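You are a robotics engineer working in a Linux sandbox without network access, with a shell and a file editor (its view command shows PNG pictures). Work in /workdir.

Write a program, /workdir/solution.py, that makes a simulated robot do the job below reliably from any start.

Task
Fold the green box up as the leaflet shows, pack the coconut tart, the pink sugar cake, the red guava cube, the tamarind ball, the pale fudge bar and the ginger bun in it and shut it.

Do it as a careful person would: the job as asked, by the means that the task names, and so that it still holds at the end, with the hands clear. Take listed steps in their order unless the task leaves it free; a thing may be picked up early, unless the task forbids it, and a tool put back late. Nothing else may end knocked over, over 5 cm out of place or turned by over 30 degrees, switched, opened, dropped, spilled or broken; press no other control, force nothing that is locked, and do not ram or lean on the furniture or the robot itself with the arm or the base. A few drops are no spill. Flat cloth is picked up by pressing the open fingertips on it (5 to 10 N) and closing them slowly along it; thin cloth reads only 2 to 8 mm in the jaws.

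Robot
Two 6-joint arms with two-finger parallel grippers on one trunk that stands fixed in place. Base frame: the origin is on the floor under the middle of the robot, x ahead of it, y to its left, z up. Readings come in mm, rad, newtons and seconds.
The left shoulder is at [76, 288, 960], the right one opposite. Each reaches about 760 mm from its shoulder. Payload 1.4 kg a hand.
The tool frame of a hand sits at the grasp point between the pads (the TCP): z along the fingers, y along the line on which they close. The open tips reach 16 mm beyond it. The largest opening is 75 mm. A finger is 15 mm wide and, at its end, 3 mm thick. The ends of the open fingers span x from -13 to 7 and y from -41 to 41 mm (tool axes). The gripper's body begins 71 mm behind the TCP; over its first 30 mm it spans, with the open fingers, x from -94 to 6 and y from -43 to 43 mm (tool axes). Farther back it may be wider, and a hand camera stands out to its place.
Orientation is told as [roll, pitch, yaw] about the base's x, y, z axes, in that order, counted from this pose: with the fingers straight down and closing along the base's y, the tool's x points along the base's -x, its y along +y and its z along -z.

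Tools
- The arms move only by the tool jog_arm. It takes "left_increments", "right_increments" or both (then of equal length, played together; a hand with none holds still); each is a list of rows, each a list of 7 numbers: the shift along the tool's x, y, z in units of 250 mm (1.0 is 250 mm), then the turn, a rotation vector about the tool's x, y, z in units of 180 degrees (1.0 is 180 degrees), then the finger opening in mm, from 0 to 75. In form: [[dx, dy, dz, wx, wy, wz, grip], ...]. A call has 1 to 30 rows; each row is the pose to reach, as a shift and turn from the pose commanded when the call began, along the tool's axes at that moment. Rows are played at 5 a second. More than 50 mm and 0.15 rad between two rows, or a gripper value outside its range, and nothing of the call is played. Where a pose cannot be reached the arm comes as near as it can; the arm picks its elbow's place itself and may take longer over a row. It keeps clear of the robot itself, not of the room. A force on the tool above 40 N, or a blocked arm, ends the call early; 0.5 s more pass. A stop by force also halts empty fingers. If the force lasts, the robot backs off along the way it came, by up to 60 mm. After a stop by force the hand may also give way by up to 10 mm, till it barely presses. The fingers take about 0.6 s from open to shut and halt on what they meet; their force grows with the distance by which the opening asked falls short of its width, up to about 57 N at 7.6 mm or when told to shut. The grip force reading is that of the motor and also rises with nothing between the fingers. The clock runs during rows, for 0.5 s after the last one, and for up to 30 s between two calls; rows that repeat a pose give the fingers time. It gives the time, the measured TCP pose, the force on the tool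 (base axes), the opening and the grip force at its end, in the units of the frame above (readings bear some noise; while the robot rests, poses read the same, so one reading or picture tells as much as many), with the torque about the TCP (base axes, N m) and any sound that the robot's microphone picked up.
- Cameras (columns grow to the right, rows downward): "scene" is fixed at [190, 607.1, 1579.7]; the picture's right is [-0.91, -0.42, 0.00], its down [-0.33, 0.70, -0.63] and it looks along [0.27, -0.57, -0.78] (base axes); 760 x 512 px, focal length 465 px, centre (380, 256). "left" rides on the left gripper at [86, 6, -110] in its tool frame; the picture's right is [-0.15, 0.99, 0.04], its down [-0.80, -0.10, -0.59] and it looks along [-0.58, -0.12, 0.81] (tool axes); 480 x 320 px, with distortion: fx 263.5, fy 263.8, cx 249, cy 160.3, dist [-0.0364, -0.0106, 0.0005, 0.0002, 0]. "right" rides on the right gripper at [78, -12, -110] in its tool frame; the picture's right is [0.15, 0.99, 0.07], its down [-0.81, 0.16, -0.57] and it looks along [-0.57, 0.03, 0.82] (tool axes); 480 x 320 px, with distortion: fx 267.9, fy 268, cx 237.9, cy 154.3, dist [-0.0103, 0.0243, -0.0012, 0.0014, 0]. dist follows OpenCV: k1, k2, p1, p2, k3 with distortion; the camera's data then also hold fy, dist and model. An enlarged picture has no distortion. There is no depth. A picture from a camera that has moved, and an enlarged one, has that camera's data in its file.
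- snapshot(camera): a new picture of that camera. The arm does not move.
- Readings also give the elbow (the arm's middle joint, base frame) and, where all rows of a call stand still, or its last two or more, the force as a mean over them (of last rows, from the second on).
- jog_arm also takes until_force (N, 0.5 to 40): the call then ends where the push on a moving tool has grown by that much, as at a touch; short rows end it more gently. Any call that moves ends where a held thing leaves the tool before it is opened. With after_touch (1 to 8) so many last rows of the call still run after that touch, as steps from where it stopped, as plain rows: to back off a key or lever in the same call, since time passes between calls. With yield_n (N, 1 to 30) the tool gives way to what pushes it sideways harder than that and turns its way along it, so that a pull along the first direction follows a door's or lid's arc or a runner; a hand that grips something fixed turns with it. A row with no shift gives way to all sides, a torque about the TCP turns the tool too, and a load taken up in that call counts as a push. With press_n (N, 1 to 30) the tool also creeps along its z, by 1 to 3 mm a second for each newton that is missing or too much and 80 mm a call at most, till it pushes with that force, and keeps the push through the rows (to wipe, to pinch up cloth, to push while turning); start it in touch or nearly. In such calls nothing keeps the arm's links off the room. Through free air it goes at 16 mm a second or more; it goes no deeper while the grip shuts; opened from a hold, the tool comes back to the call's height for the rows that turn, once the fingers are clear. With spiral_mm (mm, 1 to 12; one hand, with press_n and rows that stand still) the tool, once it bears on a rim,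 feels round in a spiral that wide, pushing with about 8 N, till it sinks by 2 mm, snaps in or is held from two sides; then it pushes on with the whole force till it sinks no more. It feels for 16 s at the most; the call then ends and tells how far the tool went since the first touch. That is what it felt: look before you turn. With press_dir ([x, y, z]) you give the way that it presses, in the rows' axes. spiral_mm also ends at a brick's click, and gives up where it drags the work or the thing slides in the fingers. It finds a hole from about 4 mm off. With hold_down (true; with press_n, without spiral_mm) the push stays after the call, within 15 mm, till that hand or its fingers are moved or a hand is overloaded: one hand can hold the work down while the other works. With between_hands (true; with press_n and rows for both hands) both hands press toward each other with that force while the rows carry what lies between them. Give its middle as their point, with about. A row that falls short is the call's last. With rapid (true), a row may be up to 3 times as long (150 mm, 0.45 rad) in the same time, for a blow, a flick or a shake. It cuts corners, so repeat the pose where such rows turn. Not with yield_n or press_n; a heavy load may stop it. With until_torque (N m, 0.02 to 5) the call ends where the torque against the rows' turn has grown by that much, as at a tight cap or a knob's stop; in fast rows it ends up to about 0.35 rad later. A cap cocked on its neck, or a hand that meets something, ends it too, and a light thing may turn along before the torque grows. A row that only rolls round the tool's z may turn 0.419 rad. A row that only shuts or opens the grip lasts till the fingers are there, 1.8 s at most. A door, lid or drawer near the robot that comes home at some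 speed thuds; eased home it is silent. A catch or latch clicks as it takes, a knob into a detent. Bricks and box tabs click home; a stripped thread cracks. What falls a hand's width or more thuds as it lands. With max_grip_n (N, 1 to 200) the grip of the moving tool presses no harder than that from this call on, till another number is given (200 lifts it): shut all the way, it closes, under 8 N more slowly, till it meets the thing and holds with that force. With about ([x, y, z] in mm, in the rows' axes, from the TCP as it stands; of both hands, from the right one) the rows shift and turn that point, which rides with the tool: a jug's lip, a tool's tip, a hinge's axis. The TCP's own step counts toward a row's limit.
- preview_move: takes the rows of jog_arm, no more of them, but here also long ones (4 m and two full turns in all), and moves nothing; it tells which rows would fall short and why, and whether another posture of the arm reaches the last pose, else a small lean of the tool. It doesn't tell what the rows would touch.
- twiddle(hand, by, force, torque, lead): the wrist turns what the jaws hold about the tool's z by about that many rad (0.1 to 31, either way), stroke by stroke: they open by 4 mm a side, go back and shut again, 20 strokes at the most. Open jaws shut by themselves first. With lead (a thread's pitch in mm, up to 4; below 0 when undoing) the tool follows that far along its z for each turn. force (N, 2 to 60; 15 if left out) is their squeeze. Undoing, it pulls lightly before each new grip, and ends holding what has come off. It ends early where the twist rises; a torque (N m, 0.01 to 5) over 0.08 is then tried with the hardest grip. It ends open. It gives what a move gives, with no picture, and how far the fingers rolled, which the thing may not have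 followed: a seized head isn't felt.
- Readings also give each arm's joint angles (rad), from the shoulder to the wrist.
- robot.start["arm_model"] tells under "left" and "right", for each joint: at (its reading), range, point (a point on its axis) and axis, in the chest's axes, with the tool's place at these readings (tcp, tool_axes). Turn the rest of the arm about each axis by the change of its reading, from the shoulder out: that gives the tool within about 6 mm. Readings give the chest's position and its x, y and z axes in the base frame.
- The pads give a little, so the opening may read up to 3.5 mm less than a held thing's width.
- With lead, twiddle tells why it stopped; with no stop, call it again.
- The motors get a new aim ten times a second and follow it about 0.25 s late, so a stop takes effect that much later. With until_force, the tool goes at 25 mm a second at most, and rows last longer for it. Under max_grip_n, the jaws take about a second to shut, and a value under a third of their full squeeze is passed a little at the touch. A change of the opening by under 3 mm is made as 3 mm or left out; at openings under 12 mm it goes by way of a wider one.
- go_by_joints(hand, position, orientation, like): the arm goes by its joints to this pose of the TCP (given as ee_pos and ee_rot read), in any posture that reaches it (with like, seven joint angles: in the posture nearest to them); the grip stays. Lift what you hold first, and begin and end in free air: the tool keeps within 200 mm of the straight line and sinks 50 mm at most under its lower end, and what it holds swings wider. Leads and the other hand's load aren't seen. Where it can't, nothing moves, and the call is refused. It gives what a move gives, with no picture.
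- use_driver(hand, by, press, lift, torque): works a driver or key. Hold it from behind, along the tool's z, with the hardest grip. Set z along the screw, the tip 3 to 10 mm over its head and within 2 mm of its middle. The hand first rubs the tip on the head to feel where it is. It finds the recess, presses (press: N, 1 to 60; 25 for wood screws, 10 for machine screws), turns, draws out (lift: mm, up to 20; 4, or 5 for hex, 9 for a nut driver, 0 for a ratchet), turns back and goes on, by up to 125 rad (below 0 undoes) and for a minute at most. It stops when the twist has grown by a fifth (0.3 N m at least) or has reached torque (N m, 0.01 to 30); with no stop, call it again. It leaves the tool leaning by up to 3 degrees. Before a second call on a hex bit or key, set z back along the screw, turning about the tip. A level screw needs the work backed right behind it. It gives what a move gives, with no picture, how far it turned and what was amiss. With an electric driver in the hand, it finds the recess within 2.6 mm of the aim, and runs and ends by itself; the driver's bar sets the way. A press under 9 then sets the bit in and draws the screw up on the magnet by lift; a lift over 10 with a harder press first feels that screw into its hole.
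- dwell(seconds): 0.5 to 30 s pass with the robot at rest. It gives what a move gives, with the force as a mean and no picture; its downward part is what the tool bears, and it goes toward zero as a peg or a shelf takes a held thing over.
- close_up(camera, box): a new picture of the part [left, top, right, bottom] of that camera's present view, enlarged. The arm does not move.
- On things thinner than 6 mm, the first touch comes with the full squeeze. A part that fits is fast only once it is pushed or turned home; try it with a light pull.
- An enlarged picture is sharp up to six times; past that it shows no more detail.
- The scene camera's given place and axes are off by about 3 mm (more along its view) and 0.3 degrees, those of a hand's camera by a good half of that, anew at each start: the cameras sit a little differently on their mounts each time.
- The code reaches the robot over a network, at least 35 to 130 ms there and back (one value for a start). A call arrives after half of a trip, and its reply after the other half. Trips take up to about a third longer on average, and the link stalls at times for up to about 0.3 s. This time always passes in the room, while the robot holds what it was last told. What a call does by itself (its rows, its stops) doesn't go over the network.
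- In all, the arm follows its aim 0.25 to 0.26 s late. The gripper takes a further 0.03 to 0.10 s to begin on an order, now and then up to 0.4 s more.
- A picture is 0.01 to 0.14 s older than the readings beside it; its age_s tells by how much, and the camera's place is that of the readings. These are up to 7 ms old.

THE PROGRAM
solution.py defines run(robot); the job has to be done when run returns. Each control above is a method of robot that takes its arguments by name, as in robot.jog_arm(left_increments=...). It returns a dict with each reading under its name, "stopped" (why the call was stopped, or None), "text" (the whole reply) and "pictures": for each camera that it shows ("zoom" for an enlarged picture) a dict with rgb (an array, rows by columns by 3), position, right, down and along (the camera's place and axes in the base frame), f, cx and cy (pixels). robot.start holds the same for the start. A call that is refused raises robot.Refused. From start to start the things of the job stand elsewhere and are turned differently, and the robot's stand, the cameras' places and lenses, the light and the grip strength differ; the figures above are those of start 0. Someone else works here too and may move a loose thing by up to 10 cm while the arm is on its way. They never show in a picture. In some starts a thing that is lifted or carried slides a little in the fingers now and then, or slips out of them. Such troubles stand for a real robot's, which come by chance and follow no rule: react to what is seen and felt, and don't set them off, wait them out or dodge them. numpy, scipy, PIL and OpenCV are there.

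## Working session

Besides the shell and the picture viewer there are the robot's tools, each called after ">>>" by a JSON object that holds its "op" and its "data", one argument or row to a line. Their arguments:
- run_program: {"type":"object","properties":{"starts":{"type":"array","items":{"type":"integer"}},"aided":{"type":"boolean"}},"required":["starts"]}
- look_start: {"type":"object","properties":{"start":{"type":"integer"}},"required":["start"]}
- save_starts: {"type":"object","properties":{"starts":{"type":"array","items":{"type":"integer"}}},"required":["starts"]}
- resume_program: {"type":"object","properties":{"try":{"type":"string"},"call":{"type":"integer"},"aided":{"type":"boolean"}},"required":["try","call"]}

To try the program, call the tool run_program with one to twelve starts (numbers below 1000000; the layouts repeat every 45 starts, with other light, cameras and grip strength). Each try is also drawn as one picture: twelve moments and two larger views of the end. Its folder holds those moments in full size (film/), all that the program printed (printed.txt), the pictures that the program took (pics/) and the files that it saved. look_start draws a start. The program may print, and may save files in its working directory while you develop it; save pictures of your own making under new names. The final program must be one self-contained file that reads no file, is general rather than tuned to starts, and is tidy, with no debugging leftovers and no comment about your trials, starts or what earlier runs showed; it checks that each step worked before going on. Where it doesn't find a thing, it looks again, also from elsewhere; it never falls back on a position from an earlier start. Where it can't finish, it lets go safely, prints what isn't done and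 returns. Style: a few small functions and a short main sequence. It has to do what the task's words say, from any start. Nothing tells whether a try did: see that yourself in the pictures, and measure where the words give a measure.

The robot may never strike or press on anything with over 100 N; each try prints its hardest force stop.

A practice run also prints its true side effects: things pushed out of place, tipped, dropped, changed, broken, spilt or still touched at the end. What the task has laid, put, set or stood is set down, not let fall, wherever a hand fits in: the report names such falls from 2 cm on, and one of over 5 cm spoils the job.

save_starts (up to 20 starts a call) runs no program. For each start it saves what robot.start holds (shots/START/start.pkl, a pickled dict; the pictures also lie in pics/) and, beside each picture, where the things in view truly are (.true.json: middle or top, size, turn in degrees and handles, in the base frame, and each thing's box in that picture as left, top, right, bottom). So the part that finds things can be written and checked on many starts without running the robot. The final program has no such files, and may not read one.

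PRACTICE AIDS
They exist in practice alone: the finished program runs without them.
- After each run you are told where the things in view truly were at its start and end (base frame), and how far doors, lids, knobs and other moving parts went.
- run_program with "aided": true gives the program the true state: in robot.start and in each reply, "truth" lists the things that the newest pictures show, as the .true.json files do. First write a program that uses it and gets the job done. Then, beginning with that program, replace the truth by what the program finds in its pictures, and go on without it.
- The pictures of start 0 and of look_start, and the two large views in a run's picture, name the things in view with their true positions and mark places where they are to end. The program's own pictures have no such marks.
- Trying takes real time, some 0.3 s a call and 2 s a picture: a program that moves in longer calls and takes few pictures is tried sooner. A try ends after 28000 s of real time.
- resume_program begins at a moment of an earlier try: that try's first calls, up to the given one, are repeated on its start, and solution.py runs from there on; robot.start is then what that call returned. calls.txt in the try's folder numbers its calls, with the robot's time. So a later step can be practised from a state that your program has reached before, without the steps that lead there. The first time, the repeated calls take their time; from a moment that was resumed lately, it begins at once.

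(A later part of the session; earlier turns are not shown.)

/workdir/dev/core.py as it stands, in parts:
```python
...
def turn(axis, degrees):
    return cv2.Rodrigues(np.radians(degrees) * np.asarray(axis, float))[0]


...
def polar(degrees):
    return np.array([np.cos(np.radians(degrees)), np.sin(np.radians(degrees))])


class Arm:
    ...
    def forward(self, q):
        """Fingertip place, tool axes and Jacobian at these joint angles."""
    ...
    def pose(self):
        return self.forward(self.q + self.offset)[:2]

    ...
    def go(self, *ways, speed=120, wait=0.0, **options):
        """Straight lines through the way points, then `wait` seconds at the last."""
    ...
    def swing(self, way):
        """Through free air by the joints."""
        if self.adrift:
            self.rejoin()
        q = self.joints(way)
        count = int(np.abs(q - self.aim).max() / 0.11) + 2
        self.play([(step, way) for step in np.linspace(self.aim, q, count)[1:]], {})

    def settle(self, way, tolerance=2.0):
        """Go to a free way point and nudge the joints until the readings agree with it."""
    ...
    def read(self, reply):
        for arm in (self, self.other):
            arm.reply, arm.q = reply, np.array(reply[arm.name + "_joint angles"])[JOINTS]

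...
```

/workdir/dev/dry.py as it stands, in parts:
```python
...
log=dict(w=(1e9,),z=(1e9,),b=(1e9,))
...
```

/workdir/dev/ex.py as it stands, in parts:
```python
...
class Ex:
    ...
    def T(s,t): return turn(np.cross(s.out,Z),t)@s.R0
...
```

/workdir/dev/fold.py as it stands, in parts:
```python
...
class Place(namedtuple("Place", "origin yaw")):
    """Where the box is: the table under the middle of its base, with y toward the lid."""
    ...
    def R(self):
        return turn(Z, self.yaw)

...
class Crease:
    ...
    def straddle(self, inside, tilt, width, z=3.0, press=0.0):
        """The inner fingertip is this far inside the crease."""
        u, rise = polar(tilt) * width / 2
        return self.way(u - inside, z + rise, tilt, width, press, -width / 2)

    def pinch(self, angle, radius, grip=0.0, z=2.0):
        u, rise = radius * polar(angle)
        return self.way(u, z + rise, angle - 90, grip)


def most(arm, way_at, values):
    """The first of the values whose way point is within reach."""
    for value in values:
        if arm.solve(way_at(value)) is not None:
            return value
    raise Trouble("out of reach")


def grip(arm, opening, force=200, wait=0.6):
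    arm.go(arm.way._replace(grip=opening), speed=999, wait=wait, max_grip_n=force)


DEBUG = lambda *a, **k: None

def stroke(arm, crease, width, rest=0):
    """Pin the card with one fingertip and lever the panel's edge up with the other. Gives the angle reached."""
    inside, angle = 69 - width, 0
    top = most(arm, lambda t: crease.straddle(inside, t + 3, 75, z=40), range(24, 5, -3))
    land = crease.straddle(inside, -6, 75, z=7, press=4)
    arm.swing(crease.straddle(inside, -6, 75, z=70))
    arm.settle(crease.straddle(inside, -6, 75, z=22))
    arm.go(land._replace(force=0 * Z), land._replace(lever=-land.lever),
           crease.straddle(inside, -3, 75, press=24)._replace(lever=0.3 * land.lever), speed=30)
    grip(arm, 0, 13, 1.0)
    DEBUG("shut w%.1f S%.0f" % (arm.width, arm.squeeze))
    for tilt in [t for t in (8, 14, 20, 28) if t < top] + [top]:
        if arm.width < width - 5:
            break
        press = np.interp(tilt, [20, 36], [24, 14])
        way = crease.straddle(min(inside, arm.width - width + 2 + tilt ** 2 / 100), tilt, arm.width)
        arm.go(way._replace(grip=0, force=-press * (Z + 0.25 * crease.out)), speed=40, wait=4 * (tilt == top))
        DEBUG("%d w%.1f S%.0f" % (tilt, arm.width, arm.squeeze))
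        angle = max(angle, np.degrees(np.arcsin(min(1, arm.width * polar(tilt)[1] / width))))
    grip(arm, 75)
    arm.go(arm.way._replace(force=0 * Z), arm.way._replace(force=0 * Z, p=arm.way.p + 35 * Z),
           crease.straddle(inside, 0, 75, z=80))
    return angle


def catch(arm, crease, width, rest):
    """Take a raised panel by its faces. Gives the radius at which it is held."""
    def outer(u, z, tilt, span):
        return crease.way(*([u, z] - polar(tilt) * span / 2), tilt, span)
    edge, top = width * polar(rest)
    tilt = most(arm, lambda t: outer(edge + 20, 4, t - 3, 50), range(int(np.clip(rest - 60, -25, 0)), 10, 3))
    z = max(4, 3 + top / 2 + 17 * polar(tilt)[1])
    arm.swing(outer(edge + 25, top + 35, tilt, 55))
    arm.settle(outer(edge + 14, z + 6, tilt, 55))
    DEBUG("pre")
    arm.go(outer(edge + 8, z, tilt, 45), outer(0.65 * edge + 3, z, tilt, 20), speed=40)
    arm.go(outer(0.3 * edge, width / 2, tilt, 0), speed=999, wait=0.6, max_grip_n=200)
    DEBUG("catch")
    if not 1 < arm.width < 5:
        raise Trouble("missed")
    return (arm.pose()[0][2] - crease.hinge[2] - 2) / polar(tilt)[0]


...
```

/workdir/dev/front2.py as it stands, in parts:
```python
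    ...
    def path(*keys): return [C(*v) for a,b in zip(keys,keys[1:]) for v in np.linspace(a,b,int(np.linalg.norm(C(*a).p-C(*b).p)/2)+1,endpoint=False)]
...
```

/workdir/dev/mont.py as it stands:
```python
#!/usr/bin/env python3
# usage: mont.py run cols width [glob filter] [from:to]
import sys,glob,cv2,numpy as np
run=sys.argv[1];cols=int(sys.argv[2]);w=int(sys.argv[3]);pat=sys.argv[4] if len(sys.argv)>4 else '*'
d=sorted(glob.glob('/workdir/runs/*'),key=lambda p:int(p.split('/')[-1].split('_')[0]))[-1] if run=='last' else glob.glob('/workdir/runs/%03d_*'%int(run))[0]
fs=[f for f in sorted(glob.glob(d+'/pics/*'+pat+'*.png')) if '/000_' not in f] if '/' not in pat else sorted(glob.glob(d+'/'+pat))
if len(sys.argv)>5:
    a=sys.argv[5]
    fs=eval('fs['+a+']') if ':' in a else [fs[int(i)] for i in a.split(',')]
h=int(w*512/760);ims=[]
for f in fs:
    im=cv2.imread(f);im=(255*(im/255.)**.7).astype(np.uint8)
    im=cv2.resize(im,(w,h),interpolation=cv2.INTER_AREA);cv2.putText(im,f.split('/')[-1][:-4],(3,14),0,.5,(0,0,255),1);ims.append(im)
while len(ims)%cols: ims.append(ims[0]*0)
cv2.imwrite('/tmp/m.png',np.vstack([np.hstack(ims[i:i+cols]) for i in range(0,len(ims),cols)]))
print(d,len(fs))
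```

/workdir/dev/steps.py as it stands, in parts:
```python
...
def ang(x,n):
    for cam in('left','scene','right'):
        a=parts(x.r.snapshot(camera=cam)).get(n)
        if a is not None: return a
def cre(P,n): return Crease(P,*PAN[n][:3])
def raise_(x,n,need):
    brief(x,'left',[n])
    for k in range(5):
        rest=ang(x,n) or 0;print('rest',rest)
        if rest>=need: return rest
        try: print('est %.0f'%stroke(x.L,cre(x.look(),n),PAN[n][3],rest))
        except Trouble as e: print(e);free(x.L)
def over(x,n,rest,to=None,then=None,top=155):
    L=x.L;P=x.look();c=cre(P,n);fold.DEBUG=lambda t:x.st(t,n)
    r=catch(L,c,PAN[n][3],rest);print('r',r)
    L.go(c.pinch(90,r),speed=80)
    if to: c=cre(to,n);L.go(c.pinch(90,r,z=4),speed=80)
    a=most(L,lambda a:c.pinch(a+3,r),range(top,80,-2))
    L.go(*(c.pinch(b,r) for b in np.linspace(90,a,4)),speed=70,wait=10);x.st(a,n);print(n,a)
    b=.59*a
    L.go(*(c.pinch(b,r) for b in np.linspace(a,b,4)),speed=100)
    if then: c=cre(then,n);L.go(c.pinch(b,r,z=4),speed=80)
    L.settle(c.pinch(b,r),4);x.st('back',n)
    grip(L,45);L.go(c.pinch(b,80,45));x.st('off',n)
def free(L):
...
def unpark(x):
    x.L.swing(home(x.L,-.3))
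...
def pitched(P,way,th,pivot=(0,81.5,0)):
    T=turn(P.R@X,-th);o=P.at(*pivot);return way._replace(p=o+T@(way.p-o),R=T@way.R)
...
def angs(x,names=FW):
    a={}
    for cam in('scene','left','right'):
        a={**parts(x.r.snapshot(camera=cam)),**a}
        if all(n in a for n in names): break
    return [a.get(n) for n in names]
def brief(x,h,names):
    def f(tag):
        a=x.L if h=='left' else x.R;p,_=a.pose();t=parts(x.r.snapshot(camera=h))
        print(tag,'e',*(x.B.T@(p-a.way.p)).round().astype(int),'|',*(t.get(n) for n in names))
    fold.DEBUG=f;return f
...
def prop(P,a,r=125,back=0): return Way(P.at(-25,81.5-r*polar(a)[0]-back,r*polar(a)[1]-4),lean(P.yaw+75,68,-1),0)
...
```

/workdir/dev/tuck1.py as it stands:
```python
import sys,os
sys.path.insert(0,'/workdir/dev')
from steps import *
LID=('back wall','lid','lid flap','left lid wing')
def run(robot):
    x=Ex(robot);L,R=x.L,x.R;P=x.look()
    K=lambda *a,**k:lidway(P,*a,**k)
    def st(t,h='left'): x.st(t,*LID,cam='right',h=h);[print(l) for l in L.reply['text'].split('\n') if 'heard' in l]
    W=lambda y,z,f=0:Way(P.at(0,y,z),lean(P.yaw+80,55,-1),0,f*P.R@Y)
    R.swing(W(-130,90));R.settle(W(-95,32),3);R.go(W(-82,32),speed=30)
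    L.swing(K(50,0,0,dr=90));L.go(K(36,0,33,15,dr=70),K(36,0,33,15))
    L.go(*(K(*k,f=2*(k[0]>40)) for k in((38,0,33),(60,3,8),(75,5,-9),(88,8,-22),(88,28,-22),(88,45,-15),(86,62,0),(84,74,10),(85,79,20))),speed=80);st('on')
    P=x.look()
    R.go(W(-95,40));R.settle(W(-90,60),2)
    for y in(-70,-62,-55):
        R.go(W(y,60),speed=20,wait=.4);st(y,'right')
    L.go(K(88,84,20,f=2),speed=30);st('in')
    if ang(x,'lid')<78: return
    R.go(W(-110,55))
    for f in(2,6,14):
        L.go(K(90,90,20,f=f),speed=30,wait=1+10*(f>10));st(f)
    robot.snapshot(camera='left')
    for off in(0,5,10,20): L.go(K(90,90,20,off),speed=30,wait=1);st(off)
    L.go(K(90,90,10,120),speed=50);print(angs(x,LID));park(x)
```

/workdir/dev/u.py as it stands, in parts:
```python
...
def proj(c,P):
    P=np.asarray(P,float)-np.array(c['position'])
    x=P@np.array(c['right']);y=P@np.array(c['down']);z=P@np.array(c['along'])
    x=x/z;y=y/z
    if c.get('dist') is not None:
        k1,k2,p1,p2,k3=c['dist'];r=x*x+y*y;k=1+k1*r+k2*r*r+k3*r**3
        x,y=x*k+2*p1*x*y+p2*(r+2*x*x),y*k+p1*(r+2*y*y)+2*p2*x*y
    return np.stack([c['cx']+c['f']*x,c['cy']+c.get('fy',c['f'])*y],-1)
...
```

```bash
cd /workdir && cp solution.py dev/tuck1.py && cat > solution.py <<'E'
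import sys,os
sys.path.insert(0,'/workdir/dev')
from steps import *
LID=('back wall','lid','lid flap','left lid wing','right lid wing')
def run(robot):
    x=Ex(robot);L,R=x.L,x.R;unpark(x);Q=x.look()
    if robot.start['t']==0: R.swing(prop(Q,47))
    for n,top in(('left lid wing',92),('right lid wing',92),('lid flap',140)):
        rest=raise_(x,n,22);over(x,n,rest,None,Q,top=top)
    c=cre(x.look(),'lid flap')
    L.go(c.straddle(48,20,70,z=60));L.settle(c.straddle(48,20,70,z=15),3)
    L.go(c.straddle(48,20,70),c.straddle(48,20,70,press=20),speed=30)
    L.go(c.straddle(48,20,21,press=20),speed=20,wait=6,max_grip_n=200);x.st('iron',*LID)
    L.go(c.straddle(48,20,70,press=20),speed=30);L.go(c.straddle(48,20,70),c.straddle(48,20,70,z=60))
    P=x.look();c=cre(P,'lid flap')
    L.swing(c.pinch(100,100,45));L.settle(c.pinch(100,60,45),3);L.go(c.pinch(100,22,45));grip(L,0)
    R.go(prop(P,47,back=140))
    L.go(*(pitched(P,c.pinch(100,22),-a) for a in(15,30,40)),speed=80)
    P=Place(np.array([365,175,P.origin[2]]),0);c=cre(P,'lid flap');L.go(pitched(P,c.pinch(100,22),-40))
    grip(L,45);L.go(pitched(P,c.pinch(100,80,45),-40));print(angs(x,LID),x.look())
E
sed -i 's/range(top,100,-2)/range(top,80,-2)/' dev/steps.py
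python3 dev/dry.py 392 167 0 2>&1| tail -1
```

```text
core.Trouble: the left hand cannot reach [498. 379. 753.]
```

```bash
cd /workdir && sed -i 's/    b=.59\*a/    b=max(.59*a,88)/; s/grip(L,45);L.go(c.pinch(b,80,45))/grip(L,60);L.go(c.pinch(b,80,60))/' dev/steps.py && python3 dev/dry.py 392 167 0 2>&1| tail -1
```

```text
{'w': (308, 'over:22', [-18.0, 152.0, 13.0], [-1.0, 0.0, -0.0], 168), 'z': (33, 'over:22', [-18.0, 152.0, 13.0], [-1.0, 0.0, -0.0], 168), 'b': (174, 'over:22', [-94.0, 99.0, 19.0], [-0.0, -1.0, -0.0], 240)}
```

>>> {"op": "resume_program", "data": {
  "try": "065_start0",
  "call": 602,
  "aided": true
}}

```text
start 0: the program crashed; ended at 881 s after 83 calls; force stops 0; side effects: sweet box is still touched; picture: runs/076_start0/film.png
truly, at the start (base frame, mm): green box middle [428.0, 93.0, 738.0], turned 19.0 degrees; coconut tart middle [664.0, -187.0, 751.0], turned -24.0 degrees; green box inside top [427.0, 95.0, 739.0], turned 19.0 degrees; pink sugar cake middle [620.0, -255.0, 752.0], turned -53.0 degrees; red guava cube middle [514.0, -202.0, 752.0], turned 165.0 degrees; tamarind ball middle [566.0, -325.0, 753.0], turned 88.0 degrees; pale fudge bar middle [590.0, -146.0, 750.0], turned -166.0 degrees; ginger bun middle [499.0, -278.0, 752.0], turned 173.0 degrees; green box left side middle [307.0, 51.0, 738.0], turned to 0.0 degrees (shut 90.0, open 0.0); green box left back ear middle [273.0, 149.0, 738.0], turned to 0.0 degrees (shut 90.0, open 0.0); green box left front ear middle [341.0, -48.0, 738.0], turned to 0.0 degrees (shut 90.0, open 0.0); green box back wall middle [394.0, 191.0, 738.0], turned to -0.0 degrees (shut 90.0, open 0.0); green box front wall middle [462.0, -4.0, 738.0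], turned to -0.0 degrees (shut 90.0, open 0.0); green box wall top middle [470.0, -28.0, 738.0], turned to -0.0 degrees (shut 90.0, open 0.0); green box left lid wing middle [249.0, 248.0, 738.0], turned to 0.0 degrees (shut 90.0, open 0.0); green box inner wall middle [478.0, -51.0, 738.0], turned to 0.0 degrees (shut 90.0, open 0.0)
truly, at the end (base frame, mm): green box middle [375.0, 196.0, 793.0], turned -2.0 degrees; coconut tart middle [664.0, -187.0, 751.0], turned -24.0 degrees; green box inside top [375.0, 198.0, 793.0], turned -2.0 degrees; pink sugar cake middle [620.0, -255.0, 752.0], turned -53.0 degrees; red guava cube middle [514.0, -202.0, 752.0], turned 165.0 degrees; tamarind ball middle [566.0, -325.0, 753.0], turned 88.0 degrees; pale fudge bar middle [590.0, -146.0, 750.0], turned -166.0 degrees; ginger bun middle [499.0, -278.0, 752.0], turned 173.0 degrees; green box inner wall middle [374.0, 156.0, 860.0], turned to 97.9 degrees (shut 90.0, open 0.0); green box front wall middle [373.0, 150.0, 864.0], turned to 89.4 degrees (shut 90.0, open 0.0); green box wall top middle [374.0, 167.0, 878.0], turned to 81.0 degrees (shut 90.0, open 0.0); green box left lid wing middle [265.0, 383.0, 743.0], turned to 18.5 degrees (shut 90.0, open 0.0); green box left side middle [269.0, 215.0, 809.0], turned to 89.5 degrees (shut 90.0, open 0.0); green box right side middle [482.0, 207.0, 809.0], turned to 89.9 degrees (shut 90.0, open 0.0); green box left back ear middle [296.0, 272.0, 755.0], turned to 87.5 degrees (shut 90.0, open 0.0); green box lid middle [382.0, 376.0, 738.0], turned to 0.0 degrees (shut 90.0, open 0.0)
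truly, parts that move: green box left side turns from 90 (shut) to 0 (open) degrees: 0 at the start, 0 to 89.5 on the way, 89.5 at the end; green box left back ear turns from 90 (shut) to 0 (open) degrees: 0 at the start, 0 to 87.6 on the way, 87.5 at the end; green box left front ear turns from 90 (shut) to 0 (open) degrees: 0 at the start, 0 to 89.5 on the way, 89.5 at the end; green box back wall turns from 90 (shut) to 0 (open) degrees: -0 at the start, -0 to 44.5 on the way, 44.4 at the end; green box front wall turns from 90 (shut) to 0 (open) degrees: -0 at the start, -0 to 89.4 on the way, 89.4 at the end; green box wall top turns from 90 (shut) to 0 (open) degrees: -0 at the start, -0 to 81 on the way, 81 at the end; green box left lid wing turns from 90 (shut) to 0 (open) degrees: 0 at the start, 0 to 37.4 on the way, 18.5 at the end; green box inner wall turns from 90 (shut) to 0 (open) degrees: 0 at the start, 0 to 97.9 on the way, 97.9 at the end
STATE OFF 1.9
rest 0
shut w64.7 S9 e -6 -1 -4 | 0.5
8 w44.0 S0 e 3 -1 -5 | 0.1
14 w27.9 S0 e 18 -1 -6 | 0.1
est 11
rest 0.1
shut w68.2 S9 e -4 0 -4 | 0.1
8 w31.5 S0 e 10 1 -7 | 0.1
14 w16.1 S0 e 32 1 -6 | 0.1
est 7
rest 0.1
shut w67.1 S9 e -6 -2 -4 | 0.1
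8 w65.3 S8 e -6 -2 -3 | 22.9
14 w39.2 S0 e 4 -2 -7 | 5.3
20 w22.4 S0 e 21 -1 -7 | 5.3
est 16
rest 5.3
shut w65.8 S10 e -6 0 -4 | 5.5
8 w64.2 S13 e -6 0 -3 | 23.2
14 w24.6 S0 e 8 0 -8 | 12.4
est 15
rest 12.4
shut w64.5 S13 e -4 -2 -3 | 12.4
8 w60.3 S8 e -4 -2 -3 | 35.6
14 w48.4 S1 e -4 -1 -3 | 37.4
20 w31.9 S14 e -2 0 -5 | 30.7
24 w31.9 S14 e 5 0 -2 | 33.1
est 22
AttributeError: 'NoneType' object has no attribute 'radians'

The above exception was the direct cause of the following exception:

Traceback (most recent call last):
  File "solution.py", line 9, in run
    rest=raise_(x,n,22);over(x,n,rest,None,Q,top=top)
                        ~~~~^^^^^^^^^^^^^^^^^^^^^^^^^
  File "/workdir/dev/steps.py", line 18, in over
    r=catch(L,c,PAN[n][3],rest);print('r',r)
  File "/workdir/dev/fold.py", line 85, in catch
    edge, top = width * polar(rest)
                        ~~~~~^^^^^^
  File "/workdir/dev/core.py", line 38, in polar
    return np.array([np.cos(np.radians(degrees)), np.sin(np.radians(degrees))])
                            ~~~~~~~~~~^^^^^^^^^
TypeError: loop of ufunc does not support argument 0 of type NoneType which has no callable radians method
```

```bash
cd /workdir && python3 - <<'E'
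s=open('dev/fold.py').read()
a=s.index("def stroke");b=s.index("def catch")
new='''def stroke(arm, crease, width, rest=0):
    """Pin the card with one fingertip and lever the panel's edge up with the other."""
    inside = 69 - width
    top = most(arm, lambda t: crease.straddle(inside, t + 3, 75, z=40), range(32, 5, -3))
    land = crease.straddle(inside, -6, 75, z=7, press=4)
    arm.swing(crease.straddle(inside, -6, 75, z=70))
    arm.settle(crease.straddle(inside, -6, 75, z=22))
    arm.go(land._replace(force=0 * Z), land._replace(lever=-land.lever),
           crease.straddle(inside, -3, 75)._replace(lever=0.3 * land.lever, force=-24 * (Z + 0.15 * crease.out)), speed=30)
    grip(arm, 0, 13, 1.0)
    span = arm.width
    DEBUG("shut w%.1f S%.0f" % (arm.width, arm.squeeze))
    for tilt in [t for t in (8, 16, 24) if t < top] + [top]:
        opening = span * polar(tilt + rest / 2)[0] / polar(rest / 2)[0] - 2 - tilt / 8
        way = crease.straddle(inside - 69 + span - tilt / 8, tilt, opening)
        arm.go(way._replace(force=-24 * (Z + 0.25 * crease.out)), speed=40, wait=4 * (tilt == top), max_grip_n=200)
        DEBUG("%d w%.1f/%.1f S%.0f" % (tilt, arm.width, opening, arm.squeeze))
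    grip(arm, 75)
    arm.go(arm.way._replace(force=0 * Z), arm.way._replace(force=0 * Z, p=arm.way.p + 35 * Z),
           crease.straddle(inside, 0, 75, z=80))
    return 0


'''
open('dev/stroke_old.py','w').write(s[a:b])
open('dev/fold.py','w').write(s[:a]+new+s[b:])
s=open('dev/steps.py').read()
s=s.replace("""a=x.L if h=='left' else x.R;p,_=a.pose();t=""","""a=x.L if h=='left' else x.R;p,R=a.pose();t=""").replace(""".round().astype(int),'|'""",""".round().astype(int),'r',*np.degrees(x.B.T@log(R@a.way.R.T)).round().astype(int),'F',*(x.B.T@a.reply[h+'_force']).round().astype(int),'|'""")
open('dev/steps.py','w').write(s)
E
python3 dev/dry.py 392 167 0 2>&1| tail -1
```

```text
{'w': (308, 'over:22', [-18.0, 152.0, 13.0], [-1.0, 0.0, -0.0], 168), 'z': (33, 'over:22', [-18.0, 152.0, 13.0], [-1.0, 0.0, -0.0], 168), 'b': (174, 'over:22', [-94.0, 99.0, 19.0], [-0.0, -1.0, -0.0], 240)}
```

>>> {"op": "resume_program", "data": {
  "try": "065_start0",
  "call": 602,
  "aided": true
}}

```text
start 0: the program crashed; ended at 908 s after 99 calls; force stops 0; side effects: sweet box is still touched; picture: runs/077_start0/film.png
truly, at the start (base frame, mm): green box middle [428.0, 93.0, 738.0], turned 19.0 degrees; coconut tart middle [664.0, -187.0, 751.0], turned -24.0 degrees; green box inside top [427.0, 95.0, 739.0], turned 19.0 degrees; pink sugar cake middle [620.0, -255.0, 752.0], turned -53.0 degrees; red guava cube middle [514.0, -202.0, 752.0], turned 165.0 degrees; tamarind ball middle [566.0, -325.0, 753.0], turned 88.0 degrees; pale fudge bar middle [590.0, -146.0, 750.0], turned -166.0 degrees; ginger bun middle [499.0, -278.0, 752.0], turned 173.0 degrees; green box left side middle [307.0, 51.0, 738.0], turned to 0.0 degrees (shut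 90.0, open 0.0); green box left back ear middle [273.0, 149.0, 738.0], turned to 0.0 degrees (shut 90.0, open 0.0); green box left front ear middle [341.0, -48.0, 738.0], turned to 0.0 degrees (shut 90.0, open 0.0); green box back wall middle [394.0, 191.0, 738.0], turned to -0.0 degrees (shut 90.0, open 0.0); green box front wall middle [462.0, -4.0, 738.0], turned to -0.0 degrees (shut 90.0, open 0.0); green box wall top middle [470.0, -28.0, 738.0], turned to -0.0 degrees (shut 90.0, open 0.0); green box left lid wing middle [249.0, 248.0, 738.0], turned to 0.0 degrees (shut 90.0, open 0.0); green box inner wall middle [478.0, -51.0, 738.0], turned to 0.0 degrees (shut 90.0, open 0.0)
truly, at the end (base frame, mm): green box middle [379.0, 195.0, 793.0], turned 0.0 degrees; coconut tart middle [664.0, -187.0, 751.0], turned -24.0 degrees; green box inside top [379.0, 198.0, 793.0], turned 0.0 degrees; pink sugar cake middle [620.0, -255.0, 752.0], turned -53.0 degrees; red guava cube middle [514.0, -202.0, 752.0], turned 165.0 degrees; tamarind ball middle [566.0, -325.0, 753.0], turned 88.0 degrees; pale fudge bar middle [590.0, -146.0, 750.0], turned -166.0 degrees; ginger bun middle [499.0, -278.0, 752.0], turned 173.0 degrees; green box inner wall middle [379.0, 156.0, 861.0], turned to 97.9 degrees (shut 90.0, open 0.0); green box front wall middle [379.0, 150.0, 865.0], turned to 89.4 degrees (shut 90.0, open 0.0); green box wall top middle [379.0, 168.0, 879.0], turned to 81.0 degrees (shut 90.0, open 0.0); green box left lid wing middle [262.0, 378.0, 740.0], turned to 6.9 degrees (shut 90.0, open 0.0); green box left side middle [272.0, 211.0, 809.0], turned to 89.5 degrees (shut 90.0, open 0.0); green box left back ear middle [297.0, 269.0, 755.0], turned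 to 87.5 degrees (shut 90.0, open 0.0); green box lid middle [380.0, 375.0, 738.0], turned to 0.0 degrees (shut 90.0, open 0.0); green box right side middle [486.0, 210.0, 809.0], turned to 89.9 degrees (shut 90.0, open 0.0)
truly, parts that move: green box left side turns from 90 (shut) to 0 (open) degrees: 0 at the start, 0 to 89.5 on the way, 89.5 at the end; green box left back ear turns from 90 (shut) to 0 (open) degrees: 0 at the start, 0 to 87.6 on the way, 87.5 at the end; green box left front ear turns from 90 (shut) to 0 (open) degrees: 0 at the start, 0 to 89.5 on the way, 89.5 at the end; green box back wall turns from 90 (shut) to 0 (open) degrees: -0 at the start, -0 to 44.5 on the way, 44.4 at the end; green box front wall turns from 90 (shut) to 0 (open) degrees: -0 at the start, -0 to 89.4 on the way, 89.4 at the end; green box wall top turns from 90 (shut) to 0 (open) degrees: -0 at the start, -0 to 81 on the way, 81 at the end; green box left lid wing turns from 90 (shut) to 0 (open) degrees: 0 at the start, 0 to 23.1 on the way, 6.9 at the end; green box inner wall turns from 90 (shut) to 0 (open) degrees: 0 at the start, 0 to 97.9 on the way, 97.9 at the end
STATE OFF 1.9
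rest 0
shut w65.3 S9 e -1 0 -3 r 0 1 1 F -4 0 22 | 0.5
8 w63.4/61.7 S0 e -1 0 -3 r -1 1 1 F -6 0 19 | 0.1
16 w59.6/58.8 S0 e -1 -1 -3 r 0 1 1 F -5 1 18 | 0.1
24 w56.1/54.7 S0 e 1 -1 -3 r 0 1 2 F -5 1 16 | 0.1
32 w48.6/49.4 S0 e 3 -1 -3 r 1 1 3 F -4 2 16 | 0.1
est 0
rest 0.1
shut w66.0 S13 e -2 -1 -4 r -1 2 1 F -3 0 22 | 0.1
8 w63.1/62.3 S0 e -1 -1 -3 r -1 1 1 F -4 1 19 | 0.7
16 w59.6/59.4 S0 e 0 -1 -3 r -1 1 1 F -5 0 18 | 0.7
24 w55.9/55.3 S0 e 2 -1 -3 r 0 1 2 F -5 1 18 | 0.7
32 w48.4/49.9 S0 e 3 -2 -4 r 0 1 3 F -4 0 18 | 0.7
est 0
rest 0.7
shut w66.9 S12 e -2 0 -3 r 0 2 1 F -4 1 22 | 0.8
8 w62.3/63.2 S0 e -2 0 -3 r -1 1 1 F -4 1 19 | 4.9
16 w58.5/60.2 S0 e 0 -1 -3 r 0 1 2 F -5 2 18 | 4.9
24 w54.8/55.9 S0 e 1 0 -3 r 0 1 2 F -5 0 16 | 4.9
32 w51.0/50.5 S0 e 2 -1 -3 r 1 1 3 F -6 0 15 | 4.9
est 0
rest 4.9
shut w66.2 S10 e -3 -1 -3 r -1 2 1 F -3 -1 21 | 5.0
8 w61.6/62.2 S0 e -2 -2 -3 r 0 2 1 F -6 0 19 | 5.0
16 w58.1/58.9 S0 e -1 -2 -3 r 0 1 1 F -5 1 18 | 5.0
24 w54.3/54.3 S0 e 1 -2 -3 r 0 1 2 F -5 1 15 | 5.0
32 w46.9/48.6 S0 e 2 -2 -3 r 0 1 3 F -6 0 15 | 5.0
est 0
rest 5.0
shut w66.9 S14 e -2 1 -3 r 0 2 1 F -1 1 22 | 5.9
8 w65.6/62.8 S15 e -3 0 -3 r 0 1 1 F -6 2 19 | 23.1
16 w58.3/59.5 S0 e -4 1 -3 r 0 2 1 F -6 1 17 | 6.9
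24 w54.8/54.9 S0 e -2 0 -3 r 0 2 2 F -5 1 16 | 6.9
32 w49.9/49.2 S0 e -1 -1 -2 r 1 2 2 F -5 2 15 | 6.9
est 0
AttributeError: 'NoneType' object has no attribute 'radians'

The above exception was the direct cause of the following exception:

Traceback (most recent call last):
  File "solution.py", line 9, in run
    rest=raise_(x,n,22);over(x,n,rest,None,Q,top=top)
                        ~~~~^^^^^^^^^^^^^^^^^^^^^^^^^
  File "/workdir/dev/steps.py", line 18, in over
    r=catch(L,c,PAN[n][3],rest);print('r',r)
  File "/workdir/dev/fold.py", line 83, in catch
    edge, top = width * polar(rest)
                        ~~~~~^^^^^^
  File "/workdir/dev/core.py", line 38, in polar
    return np.array([np.cos(np.radians(degrees)), np.sin(np.radians(degrees))])
                            ~~~~~~~~~~^^^^^^^^^
TypeError: loop of ufunc does not support argument 0 of type NoneType which has no callable radians method
```

```bash
cd /workdir && cp solution.py dev/wings2.py && cat > solution.py <<'E'
import sys,os
sys.path.insert(0,'/workdir/dev')
from steps import *
import u
def run(robot):
    x=Ex(robot);L,R=x.L,x.R;unpark(x);Q=x.look();n='left lid wing';crease=cre(Q,n);D=brief(x,'left',[n]);arm=L;inside=34
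    def shot(t):
        D('%s w%.1f S%.0f'%(t,L.width,L.squeeze));c=robot.snapshot(camera='left')['pictures']['left']
        a,b=u.proj(c,L.forward(L.q)[0]+crease.out*L.width/2)
        robot.close_up(camera='left',box=[int(a-45),int(b-30),int(a+45),int(b+30)])
    land = crease.straddle(inside, -6, 75, z=7, press=4)
    arm.swing(crease.straddle(inside, -6, 75, z=70))
    arm.settle(crease.straddle(inside, -6, 75, z=22))
    arm.go(land._replace(force=0 * Z), land._replace(lever=-land.lever),speed=30);shot('land')
    arm.go(crease.straddle(inside, -3, 75)._replace(lever=0.3 * land.lever, force=-24 * (Z + 0.15 * crease.out)), speed=30);shot('press')
    grip(arm, 0, 13, 1.0);shot('shut')
    for tilt in(-2,0,2,4,6,8):
        way = crease.straddle(min(inside, arm.width - 35 + 2), tilt, arm.width)
        arm.go(way._replace(grip=0, force=-24 * (Z + 0.25 * crease.out)), speed=40);shot(tilt)
E
```

```text
(no output)
```

>>> {"op": "resume_program", "data": {
  "try": "065_start0",
  "call": 602,
  "aided": true
}}

```text
start 0: the program ran to its end; ended at 791 s after 43 calls; force stops 0; side effects: sweet box is still touched; sweet box lid is still touched; picture: runs/078_start0/film.png
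truly, at the start (base frame, mm): green box middle [428.0, 93.0, 738.0], turned 19.0 degrees; coconut tart middle [664.0, -187.0, 751.0], turned -24.0 degrees; green box inside top [427.0, 95.0, 739.0], turned 19.0 degrees; pink sugar cake middle [620.0, -255.0, 752.0], turned -53.0 degrees; red guava cube middle [514.0, -202.0, 752.0], turned 165.0 degrees; tamarind ball middle [566.0, -325.0, 753.0], turned 88.0 degrees; pale fudge bar middle [590.0, -146.0, 750.0], turned -166.0 degrees; ginger bun middle [499.0, -278.0, 752.0], turned 173.0 degrees; green box left side middle [307.0, 51.0, 738.0], turned to 0.0 degrees (shut 90.0, open 0.0); green box left back ear middle [273.0, 149.0, 738.0], turned to 0.0 degrees (shut 90.0, open 0.0); green box left front ear middle [341.0, -48.0, 738.0], turned to 0.0 degrees (shut 90.0, open 0.0); green box back wall middle [394.0, 191.0, 738.0], turned to -0.0 degrees (shut 90.0, open 0.0); green box front wall middle [462.0, -4.0, 738.0], turned to -0.0 degrees (shut 90.0, open 0.0); green box wall top middle [470.0, -28.0, 738.0], turned to -0.0 degrees (shut 90.0, open 0.0); green box left lid wing middle [249.0, 248.0, 738.0], turned to 0.0 degrees (shut 90.0, open 0.0); green box inner wall middle [478.0, -51.0, 738.0], turned to 0.0 degrees (shut 90.0, open 0.0)
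truly, at the end (base frame, mm): green box middle [387.0, 194.0, 794.0], turned 0.0 degrees; coconut tart middle [664.0, -187.0, 751.0], turned -24.0 degrees; green box inside top [387.0, 196.0, 794.0], turned 0.0 degrees; pink sugar cake middle [620.0, -255.0, 752.0], turned -53.0 degrees; red guava cube middle [514.0, -202.0, 752.0], turned 165.0 degrees; tamarind ball middle [566.0, -325.0, 753.0], turned 88.0 degrees; pale fudge bar middle [590.0, -146.0, 750.0], turned -166.0 degrees; ginger bun middle [499.0, -278.0, 752.0], turned 173.0 degrees; green box left lid wing middle [269.0, 376.0, 738.0], turned to 0.1 degrees (shut 90.0, open 0.0); green box inner wall middle [387.0, 156.0, 863.0], turned to 97.9 degrees (shut 90.0, open 0.0); green box front wall middle [386.0, 150.0, 867.0], turned to 89.4 degrees (shut 90.0, open 0.0); green box left front ear middle [307.0, 153.0, 864.0], turned to 89.5 degrees (shut 90.0, open 0.0); green box wall top middle [387.0, 167.0, 880.0], turned to 81.0 degrees (shut 90.0, open 0.0); green box lid middle [388.0, 372.0, 738.0], turned to 0.0 degrees (shut 90.0, open 0.0); green box left side middle [280.0, 209.0, 810.0], turned to 89.5 degrees (shut 90.0, open 0.0); green box lid flap middle [388.0, 466.0, 738.0], turned to 0.5 degrees (shut 90.0, open 0.0)
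truly, parts that move: green box left side turns from 90 (shut) to 0 (open) degrees: 0 at the start, 0 to 89.5 on the way, 89.5 at the end; green box left back ear turns from 90 (shut) to 0 (open) degrees: 0 at the start, 0 to 87.6 on the way, 87.6 at the end; green box left front ear turns from 90 (shut) to 0 (open) degrees: 0 at the start, 0 to 89.5 on the way, 89.5 at the end; green box back wall turns from 90 (shut) to 0 (open) degrees: -0 at the start, -0 to 44.5 on the way, 44.4 at the end; green box front wall turns from 90 (shut) to 0 (open) degrees: -0 at the start, -0 to 89.4 on the way, 89.4 at the end; green box wall top turns from 90 (shut) to 0 (open) degrees: -0 at the start, -0 to 81 on the way, 81 at the end; green box left lid wing turns from 90 (shut) to 0 (open) degrees: 0 at the start, 0 to 14.2 on the way, 0.1 at the end; green box inner wall turns from 90 (shut) to 0 (open) degrees: 0 at the start, 0 to 97.9 on the way, 97.9 at the end
STATE OFF 1.9
land w74.6 S0 e -4 -2 -2 r 0 1 0 F 0 2 7 | 0.5
press w74.4 S0 e -5 -1 -3 r 0 2 1 F -6 -1 22 | 0.5
shut w65.1 S13 e -2 -1 -3 r 0 2 1 F -4 -1 21 | 0.5
-2 w65.1 S12 e -5 -1 -4 r -1 1 1 F -7 0 21 | 2.5
0 w64.9 S12 e -4 -1 -3 r 0 1 1 F -7 0 19 | 6.3
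2 w64.9 S11 e -4 -1 -4 r -1 1 1 F -7 0 20 | 9.9
4 w64.7 S9 e -4 -1 -4 r -1 2 1 F -7 -1 20 | 14.2
6 w59.2 S0 e -1 -1 -4 r -1 1 1 F -6 0 20 | 0.1
8 w42.7 S0 e 9 0 -5 r 0 -1 2 F -3 0 17 | 0.1
```

```bash
cd /workdir && python3 dev/mont.py last 3 480 zoom
```

```text
/workdir/runs/078_start0 10
```

View /tmp/m.png

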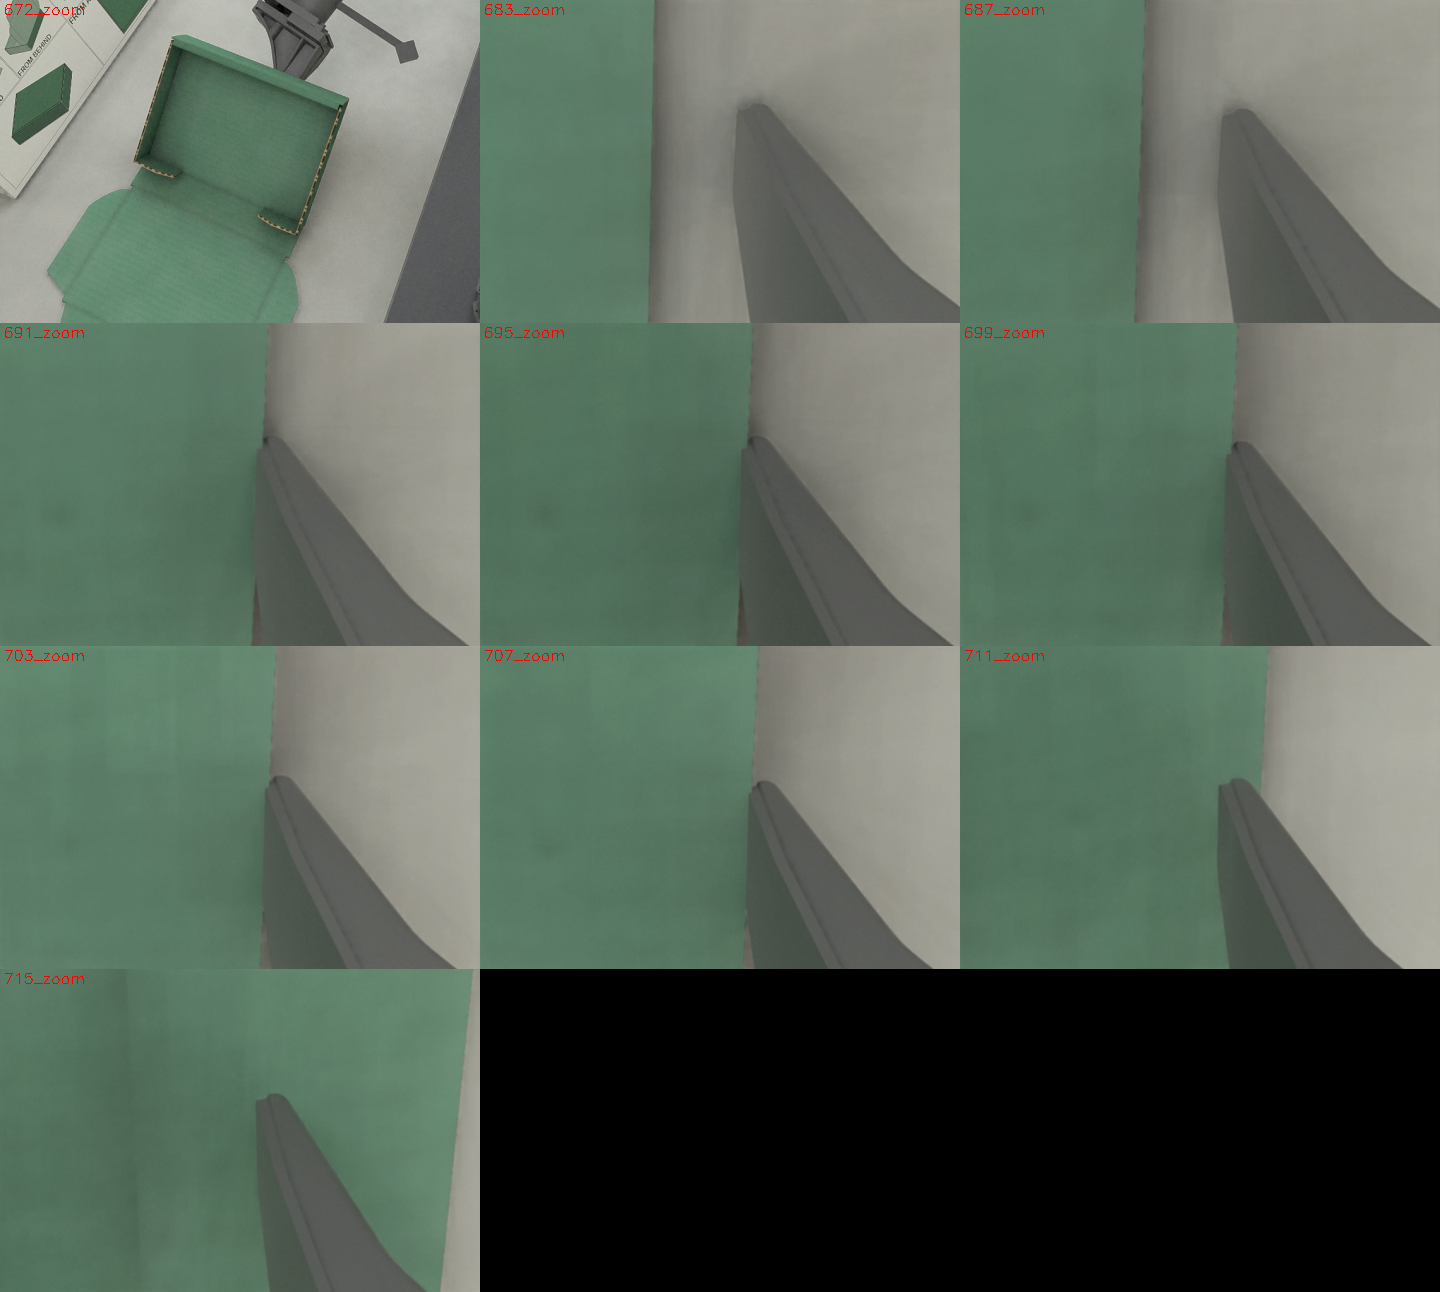

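```bash
cd /workdir && cat > solution.py <<'E'
import sys,os
sys.path.insert(0,'/workdir/dev')
from steps import *
import u
def run(robot):
    x=Ex(robot);L,R=x.L,x.R;unpark(x);n='left lid wing';arm=L;inside=34
    for t0,lev,roll,yaw,S in((-3,.3,0,0,13),(-7,0,0,0,13),(-7,0,6,6,13),(-7,0,6,-6,13),(-7,0,-6,6,13),(-7,0,-6,-6,13),(-7,0,0,0,8),(-7,0,0,0,20),(-10,0,0,0,13)):
        crease=cre(x.look(),n);crease.level=crease.level@turn(Y,roll)@turn(Z,yaw)
        land = crease.straddle(inside, -6, 75, z=7, press=4)
        arm.swing(crease.straddle(inside, -6, 75, z=50))
        arm.settle(crease.straddle(inside, -6, 75, z=22))
        arm.go(land._replace(force=0 * Z), land._replace(lever=-land.lever),speed=30)
        w=crease.straddle(inside, t0, 75,z=3-.65*(t0+3))._replace(lever=lev * land.lever, force=-24 * Z)
        arm.go(w, speed=30);arm.go(w._replace(grip=64),speed=20,wait=.4);o=['%.1f/%.0f'%(L.width,L.squeeze)]
        way = lambda t:crease.straddle(arm.width - 35, t, arm.width)._replace(grip=0, force=-24 * (Z + 0.25 * crease.out))
        arm.go(way(-1)._replace(grip=64),speed=60);o.append(ang(x,n))
        w=way(4)
        for k in range(5):
            arm.go(w,speed=40,max_grip_n=S,wait=.6+k);a=ang(x,n);o.append('%s %.1f/%.0f'%(a,L.width,L.squeeze))
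            if k==0:
                c=robot.snapshot(camera='left')['pictures']['left'];a_,b=u.proj(c,L.forward(L.q)[0]+crease.out*L.width/2)
                robot.close_up(camera='left',box=[int(a_-45),int(b-30),int(a_+45),int(b+30)])
            if a<4: break
        print(t0,lev,roll,yaw,S,'|',*o,sep='  ')
        grip(arm, 75);arm.go(arm.way._replace(force=0 * Z), arm.way._replace(force=0 * Z, p=arm.way.p + 35 * Z))
E
```

```text
(no output)
```

>>> {"op": "resume_program", "data": {
  "try": "065_start0",
  "call": 602,
  "aided": true
}}

```text
start 0: the program ran to its end; ended at 917 s after 141 calls; force stops 0; side effects: sweet box is still touched; picture: runs/079_start0/film.png
truly, at the start (base frame, mm): green box middle [428.0, 93.0, 738.0], turned 19.0 degrees; coconut tart middle [664.0, -187.0, 751.0], turned -24.0 degrees; green box inside top [427.0, 95.0, 739.0], turned 19.0 degrees; pink sugar cake middle [620.0, -255.0, 752.0], turned -53.0 degrees; red guava cube middle [514.0, -202.0, 752.0], turned 165.0 degrees; tamarind ball middle [566.0, -325.0, 753.0], turned 88.0 degrees; pale fudge bar middle [590.0, -146.0, 750.0], turned -166.0 degrees; ginger bun middle [499.0, -278.0, 752.0], turned 173.0 degrees; green box left side middle [307.0, 51.0, 738.0], turned to 0.0 degrees (shut 90.0, open 0.0); green box left back ear middle [273.0, 149.0, 738.0], turned to 0.0 degrees (shut 90.0, open 0.0); green box left front ear middle [341.0, -48.0, 738.0], turned to 0.0 degrees (shut 90.0, open 0.0); green box back wall middle [394.0, 191.0, 738.0], turned to -0.0 degrees (shut 90.0, open 0.0); green box front wall middle [462.0, -4.0, 738.0], turned to -0.0 degrees (shut 90.0, open 0.0); green box wall top middle [470.0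, -28.0, 738.0], turned to -0.0 degrees (shut 90.0, open 0.0); green box left lid wing middle [249.0, 248.0, 738.0], turned to 0.0 degrees (shut 90.0, open 0.0); green box inner wall middle [478.0, -51.0, 738.0], turned to 0.0 degrees (shut 90.0, open 0.0)
truly, at the end (base frame, mm): green box middle [374.0, 200.0, 791.0], turned 0.0 degrees; coconut tart middle [664.0, -187.0, 751.0], turned -24.0 degrees; green box inside top [374.0, 202.0, 791.0], turned 0.0 degrees; pink sugar cake middle [620.0, -255.0, 752.0], turned -53.0 degrees; red guava cube middle [514.0, -202.0, 752.0], turned 165.0 degrees; tamarind ball middle [566.0, -325.0, 753.0], turned 88.0 degrees; pale fudge bar middle [590.0, -146.0, 750.0], turned -166.0 degrees; ginger bun middle [499.0, -278.0, 752.0], turned 173.0 degrees; green box inner wall middle [374.0, 159.0, 858.0], turned to 97.9 degrees (shut 90.0, open 0.0); green box front wall middle [374.0, 153.0, 861.0], turned to 89.4 degrees (shut 90.0, open 0.0); green box wall top middle [374.0, 169.0, 876.0], turned to 81.0 degrees (shut 90.0, open 0.0); green box left lid wing middle [256.0, 384.0, 738.0], turned to 0.2 degrees (shut 90.0, open 0.0); green box lid middle [374.0, 381.0, 738.0], turned to 0.0 degrees (shut 90.0, open 0.0); green box lid flap middle [375.0, 475.0, 738.0], turned to 0.5 degrees (shut 90.0, open 0.0); green box right side middle [481.0, 214.0, 808.0], turned to 89.9 degrees (shut 90.0, open 0.0); green box back wall middle [374.0, 283.0, 738.0], turned to 41.0 degrees (shut 90.0, open 0.0)
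truly, parts that move: green box left side turns from 90 (shut) to 0 (open) degrees: 0 at the start, 0 to 89.5 on the way, 89.5 at the end; green box left back ear turns from 90 (shut) to 0 (open) degrees: 0 at the start, 0 to 87.6 on the way, 87.6 at the end; green box left front ear turns from 90 (shut) to 0 (open) degrees: 0 at the start, 0 to 89.5 on the way, 89.5 at the end; green box back wall turns from 90 (shut) to 0 (open) degrees: -0 at the start, -0 to 44.5 on the way, 41 at the end; green box front wall turns from 90 (shut) to 0 (open) degrees: -0 at the start, -0 to 89.4 on the way, 89.4 at the end; green box wall top turns from 90 (shut) to 0 (open) degrees: -0 at the start, -0 to 81 on the way, 81 at the end; green box left lid wing turns from 90 (shut) to 0 (open) degrees: 0 at the start, 0 to 12.9 on the way, 0.2 at the end; green box inner wall turns from 90 (shut) to 0 (open) degrees: 0 at the start, 0 to 97.9 on the way, 97.9 at the end
STATE OFF 1.9
-3  0.3  0  0  13  |  65.6/6  3.5  12.9 63.6/11  12.9 63.6/12  12.9 63.6/12  12.9 63.6/12  12.9 63.6/11
-7  0  0  0  13  |  63.4/0  0.1  0.1 24.6/0
-7  0  6  6  13  |  62.9/0  0.2  0.1 25.1/0
-7  0  6  -6  13  |  63.1/0  0.2  0.2 16.3/0
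-7  0  -6  6  13  |  63.6/0  0.2  0.2 24.4/0
-7  0  -6  -6  13  |  63.4/0  0.2  0.1 27.7/0
-7  0  0  0  8  |  63.4/0  0.2  0.1 25.3/0
-7  0  0  0  20  |  63.4/0  0.2  0.1 25.3/0
-10  0  0  0  13  |  63.6/0  0.1  0.1 0.0/14
```

```bash
cd /workdir && python3 - <<'E'
s=open('dev/fold.py').read()
a=s.index("def stroke");b=s.index("def catch")
new='''def stroke(arm, crease, width, rest=0):
    """Pin the card with one fingertip and lever the panel's edge up with the other."""
    def outer(u, z, tilt, span, press=0.0, share=1.0):
        return crease.way(*([u, z] - polar(tilt) * span / 2), tilt, span, press, (share - 0.5) * span)
    top = most(arm, lambda t: crease.straddle(30, t + 3, 65, z=30), range(26, 5, -3))
    edge = width * polar(rest)[0]
    arm.swing(outer(edge + 8, 60, -8, 75))
    arm.settle(outer(edge + 8, 14, -8, 75))
    arm.go(outer(edge + 8, 0, -8, 75), outer(edge + 8, 0, -8, 75, 5), outer(edge - 8, 0, -8, 75, 5), speed=30, wait=0.2)
    DEBUG("drag")
    edge = (arm.pose()[0] - crease.hinge) @ crease.out - 37 - 2
    for step in range(8):
        arm.go(outer(edge, 0, step - 7, 75 - 3 * step, 24, max(0, 0.6 - 0.1 * step)), speed=40)
        arm.go(outer(edge, 0, step - 7, 72 - 3 * step, 24, max(0, 0.6 - 0.1 * step)), wait=0.2)
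        DEBUG("%d w%.1f S%.0f" % (step - 7, arm.width, arm.squeeze))
        if arm.squeeze > 7:
            break
    for tilt in [t for t in (6, 12, 19) if t < top] + [top]:
        if arm.width < width - 5:
            break
        way = crease.straddle(arm.width - width + 2 + tilt ** 2 / 100, tilt, arm.width)
        arm.go(way._replace(p=way.p + (edge - width) * crease.out, grip=0, force=-24 * (Z + 0.25 * crease.out)),
               speed=40, wait=4 * (tilt == top), max_grip_n=13)
        DEBUG("%d w%.1f S%.0f" % (tilt, arm.width, arm.squeeze))
    grip(arm, 75)
    arm.go(arm.way._replace(force=0 * Z), arm.way._replace(force=0 * Z, p=arm.way.p + 35 * Z),
           crease.straddle(30, 0, 75, z=80))
    return 0


'''
open('dev/fold.py','w').write(s[:a]+new+s[b:])
E
cp dev/wings2.py solution.py; python3 dev/dry.py 392 167 0 2>&1| tail -1
```

```text
{'w': (308, 'over:22', [-18.0, 152.0, 13.0], [-1.0, 0.0, -0.0], 168), 'z': (33, 'over:22', [-18.0, 152.0, 13.0], [-1.0, 0.0, -0.0], 168), 'b': (174, 'over:22', [-94.0, 99.0, 19.0], [-0.0, -1.0, -0.0], 240)}
```

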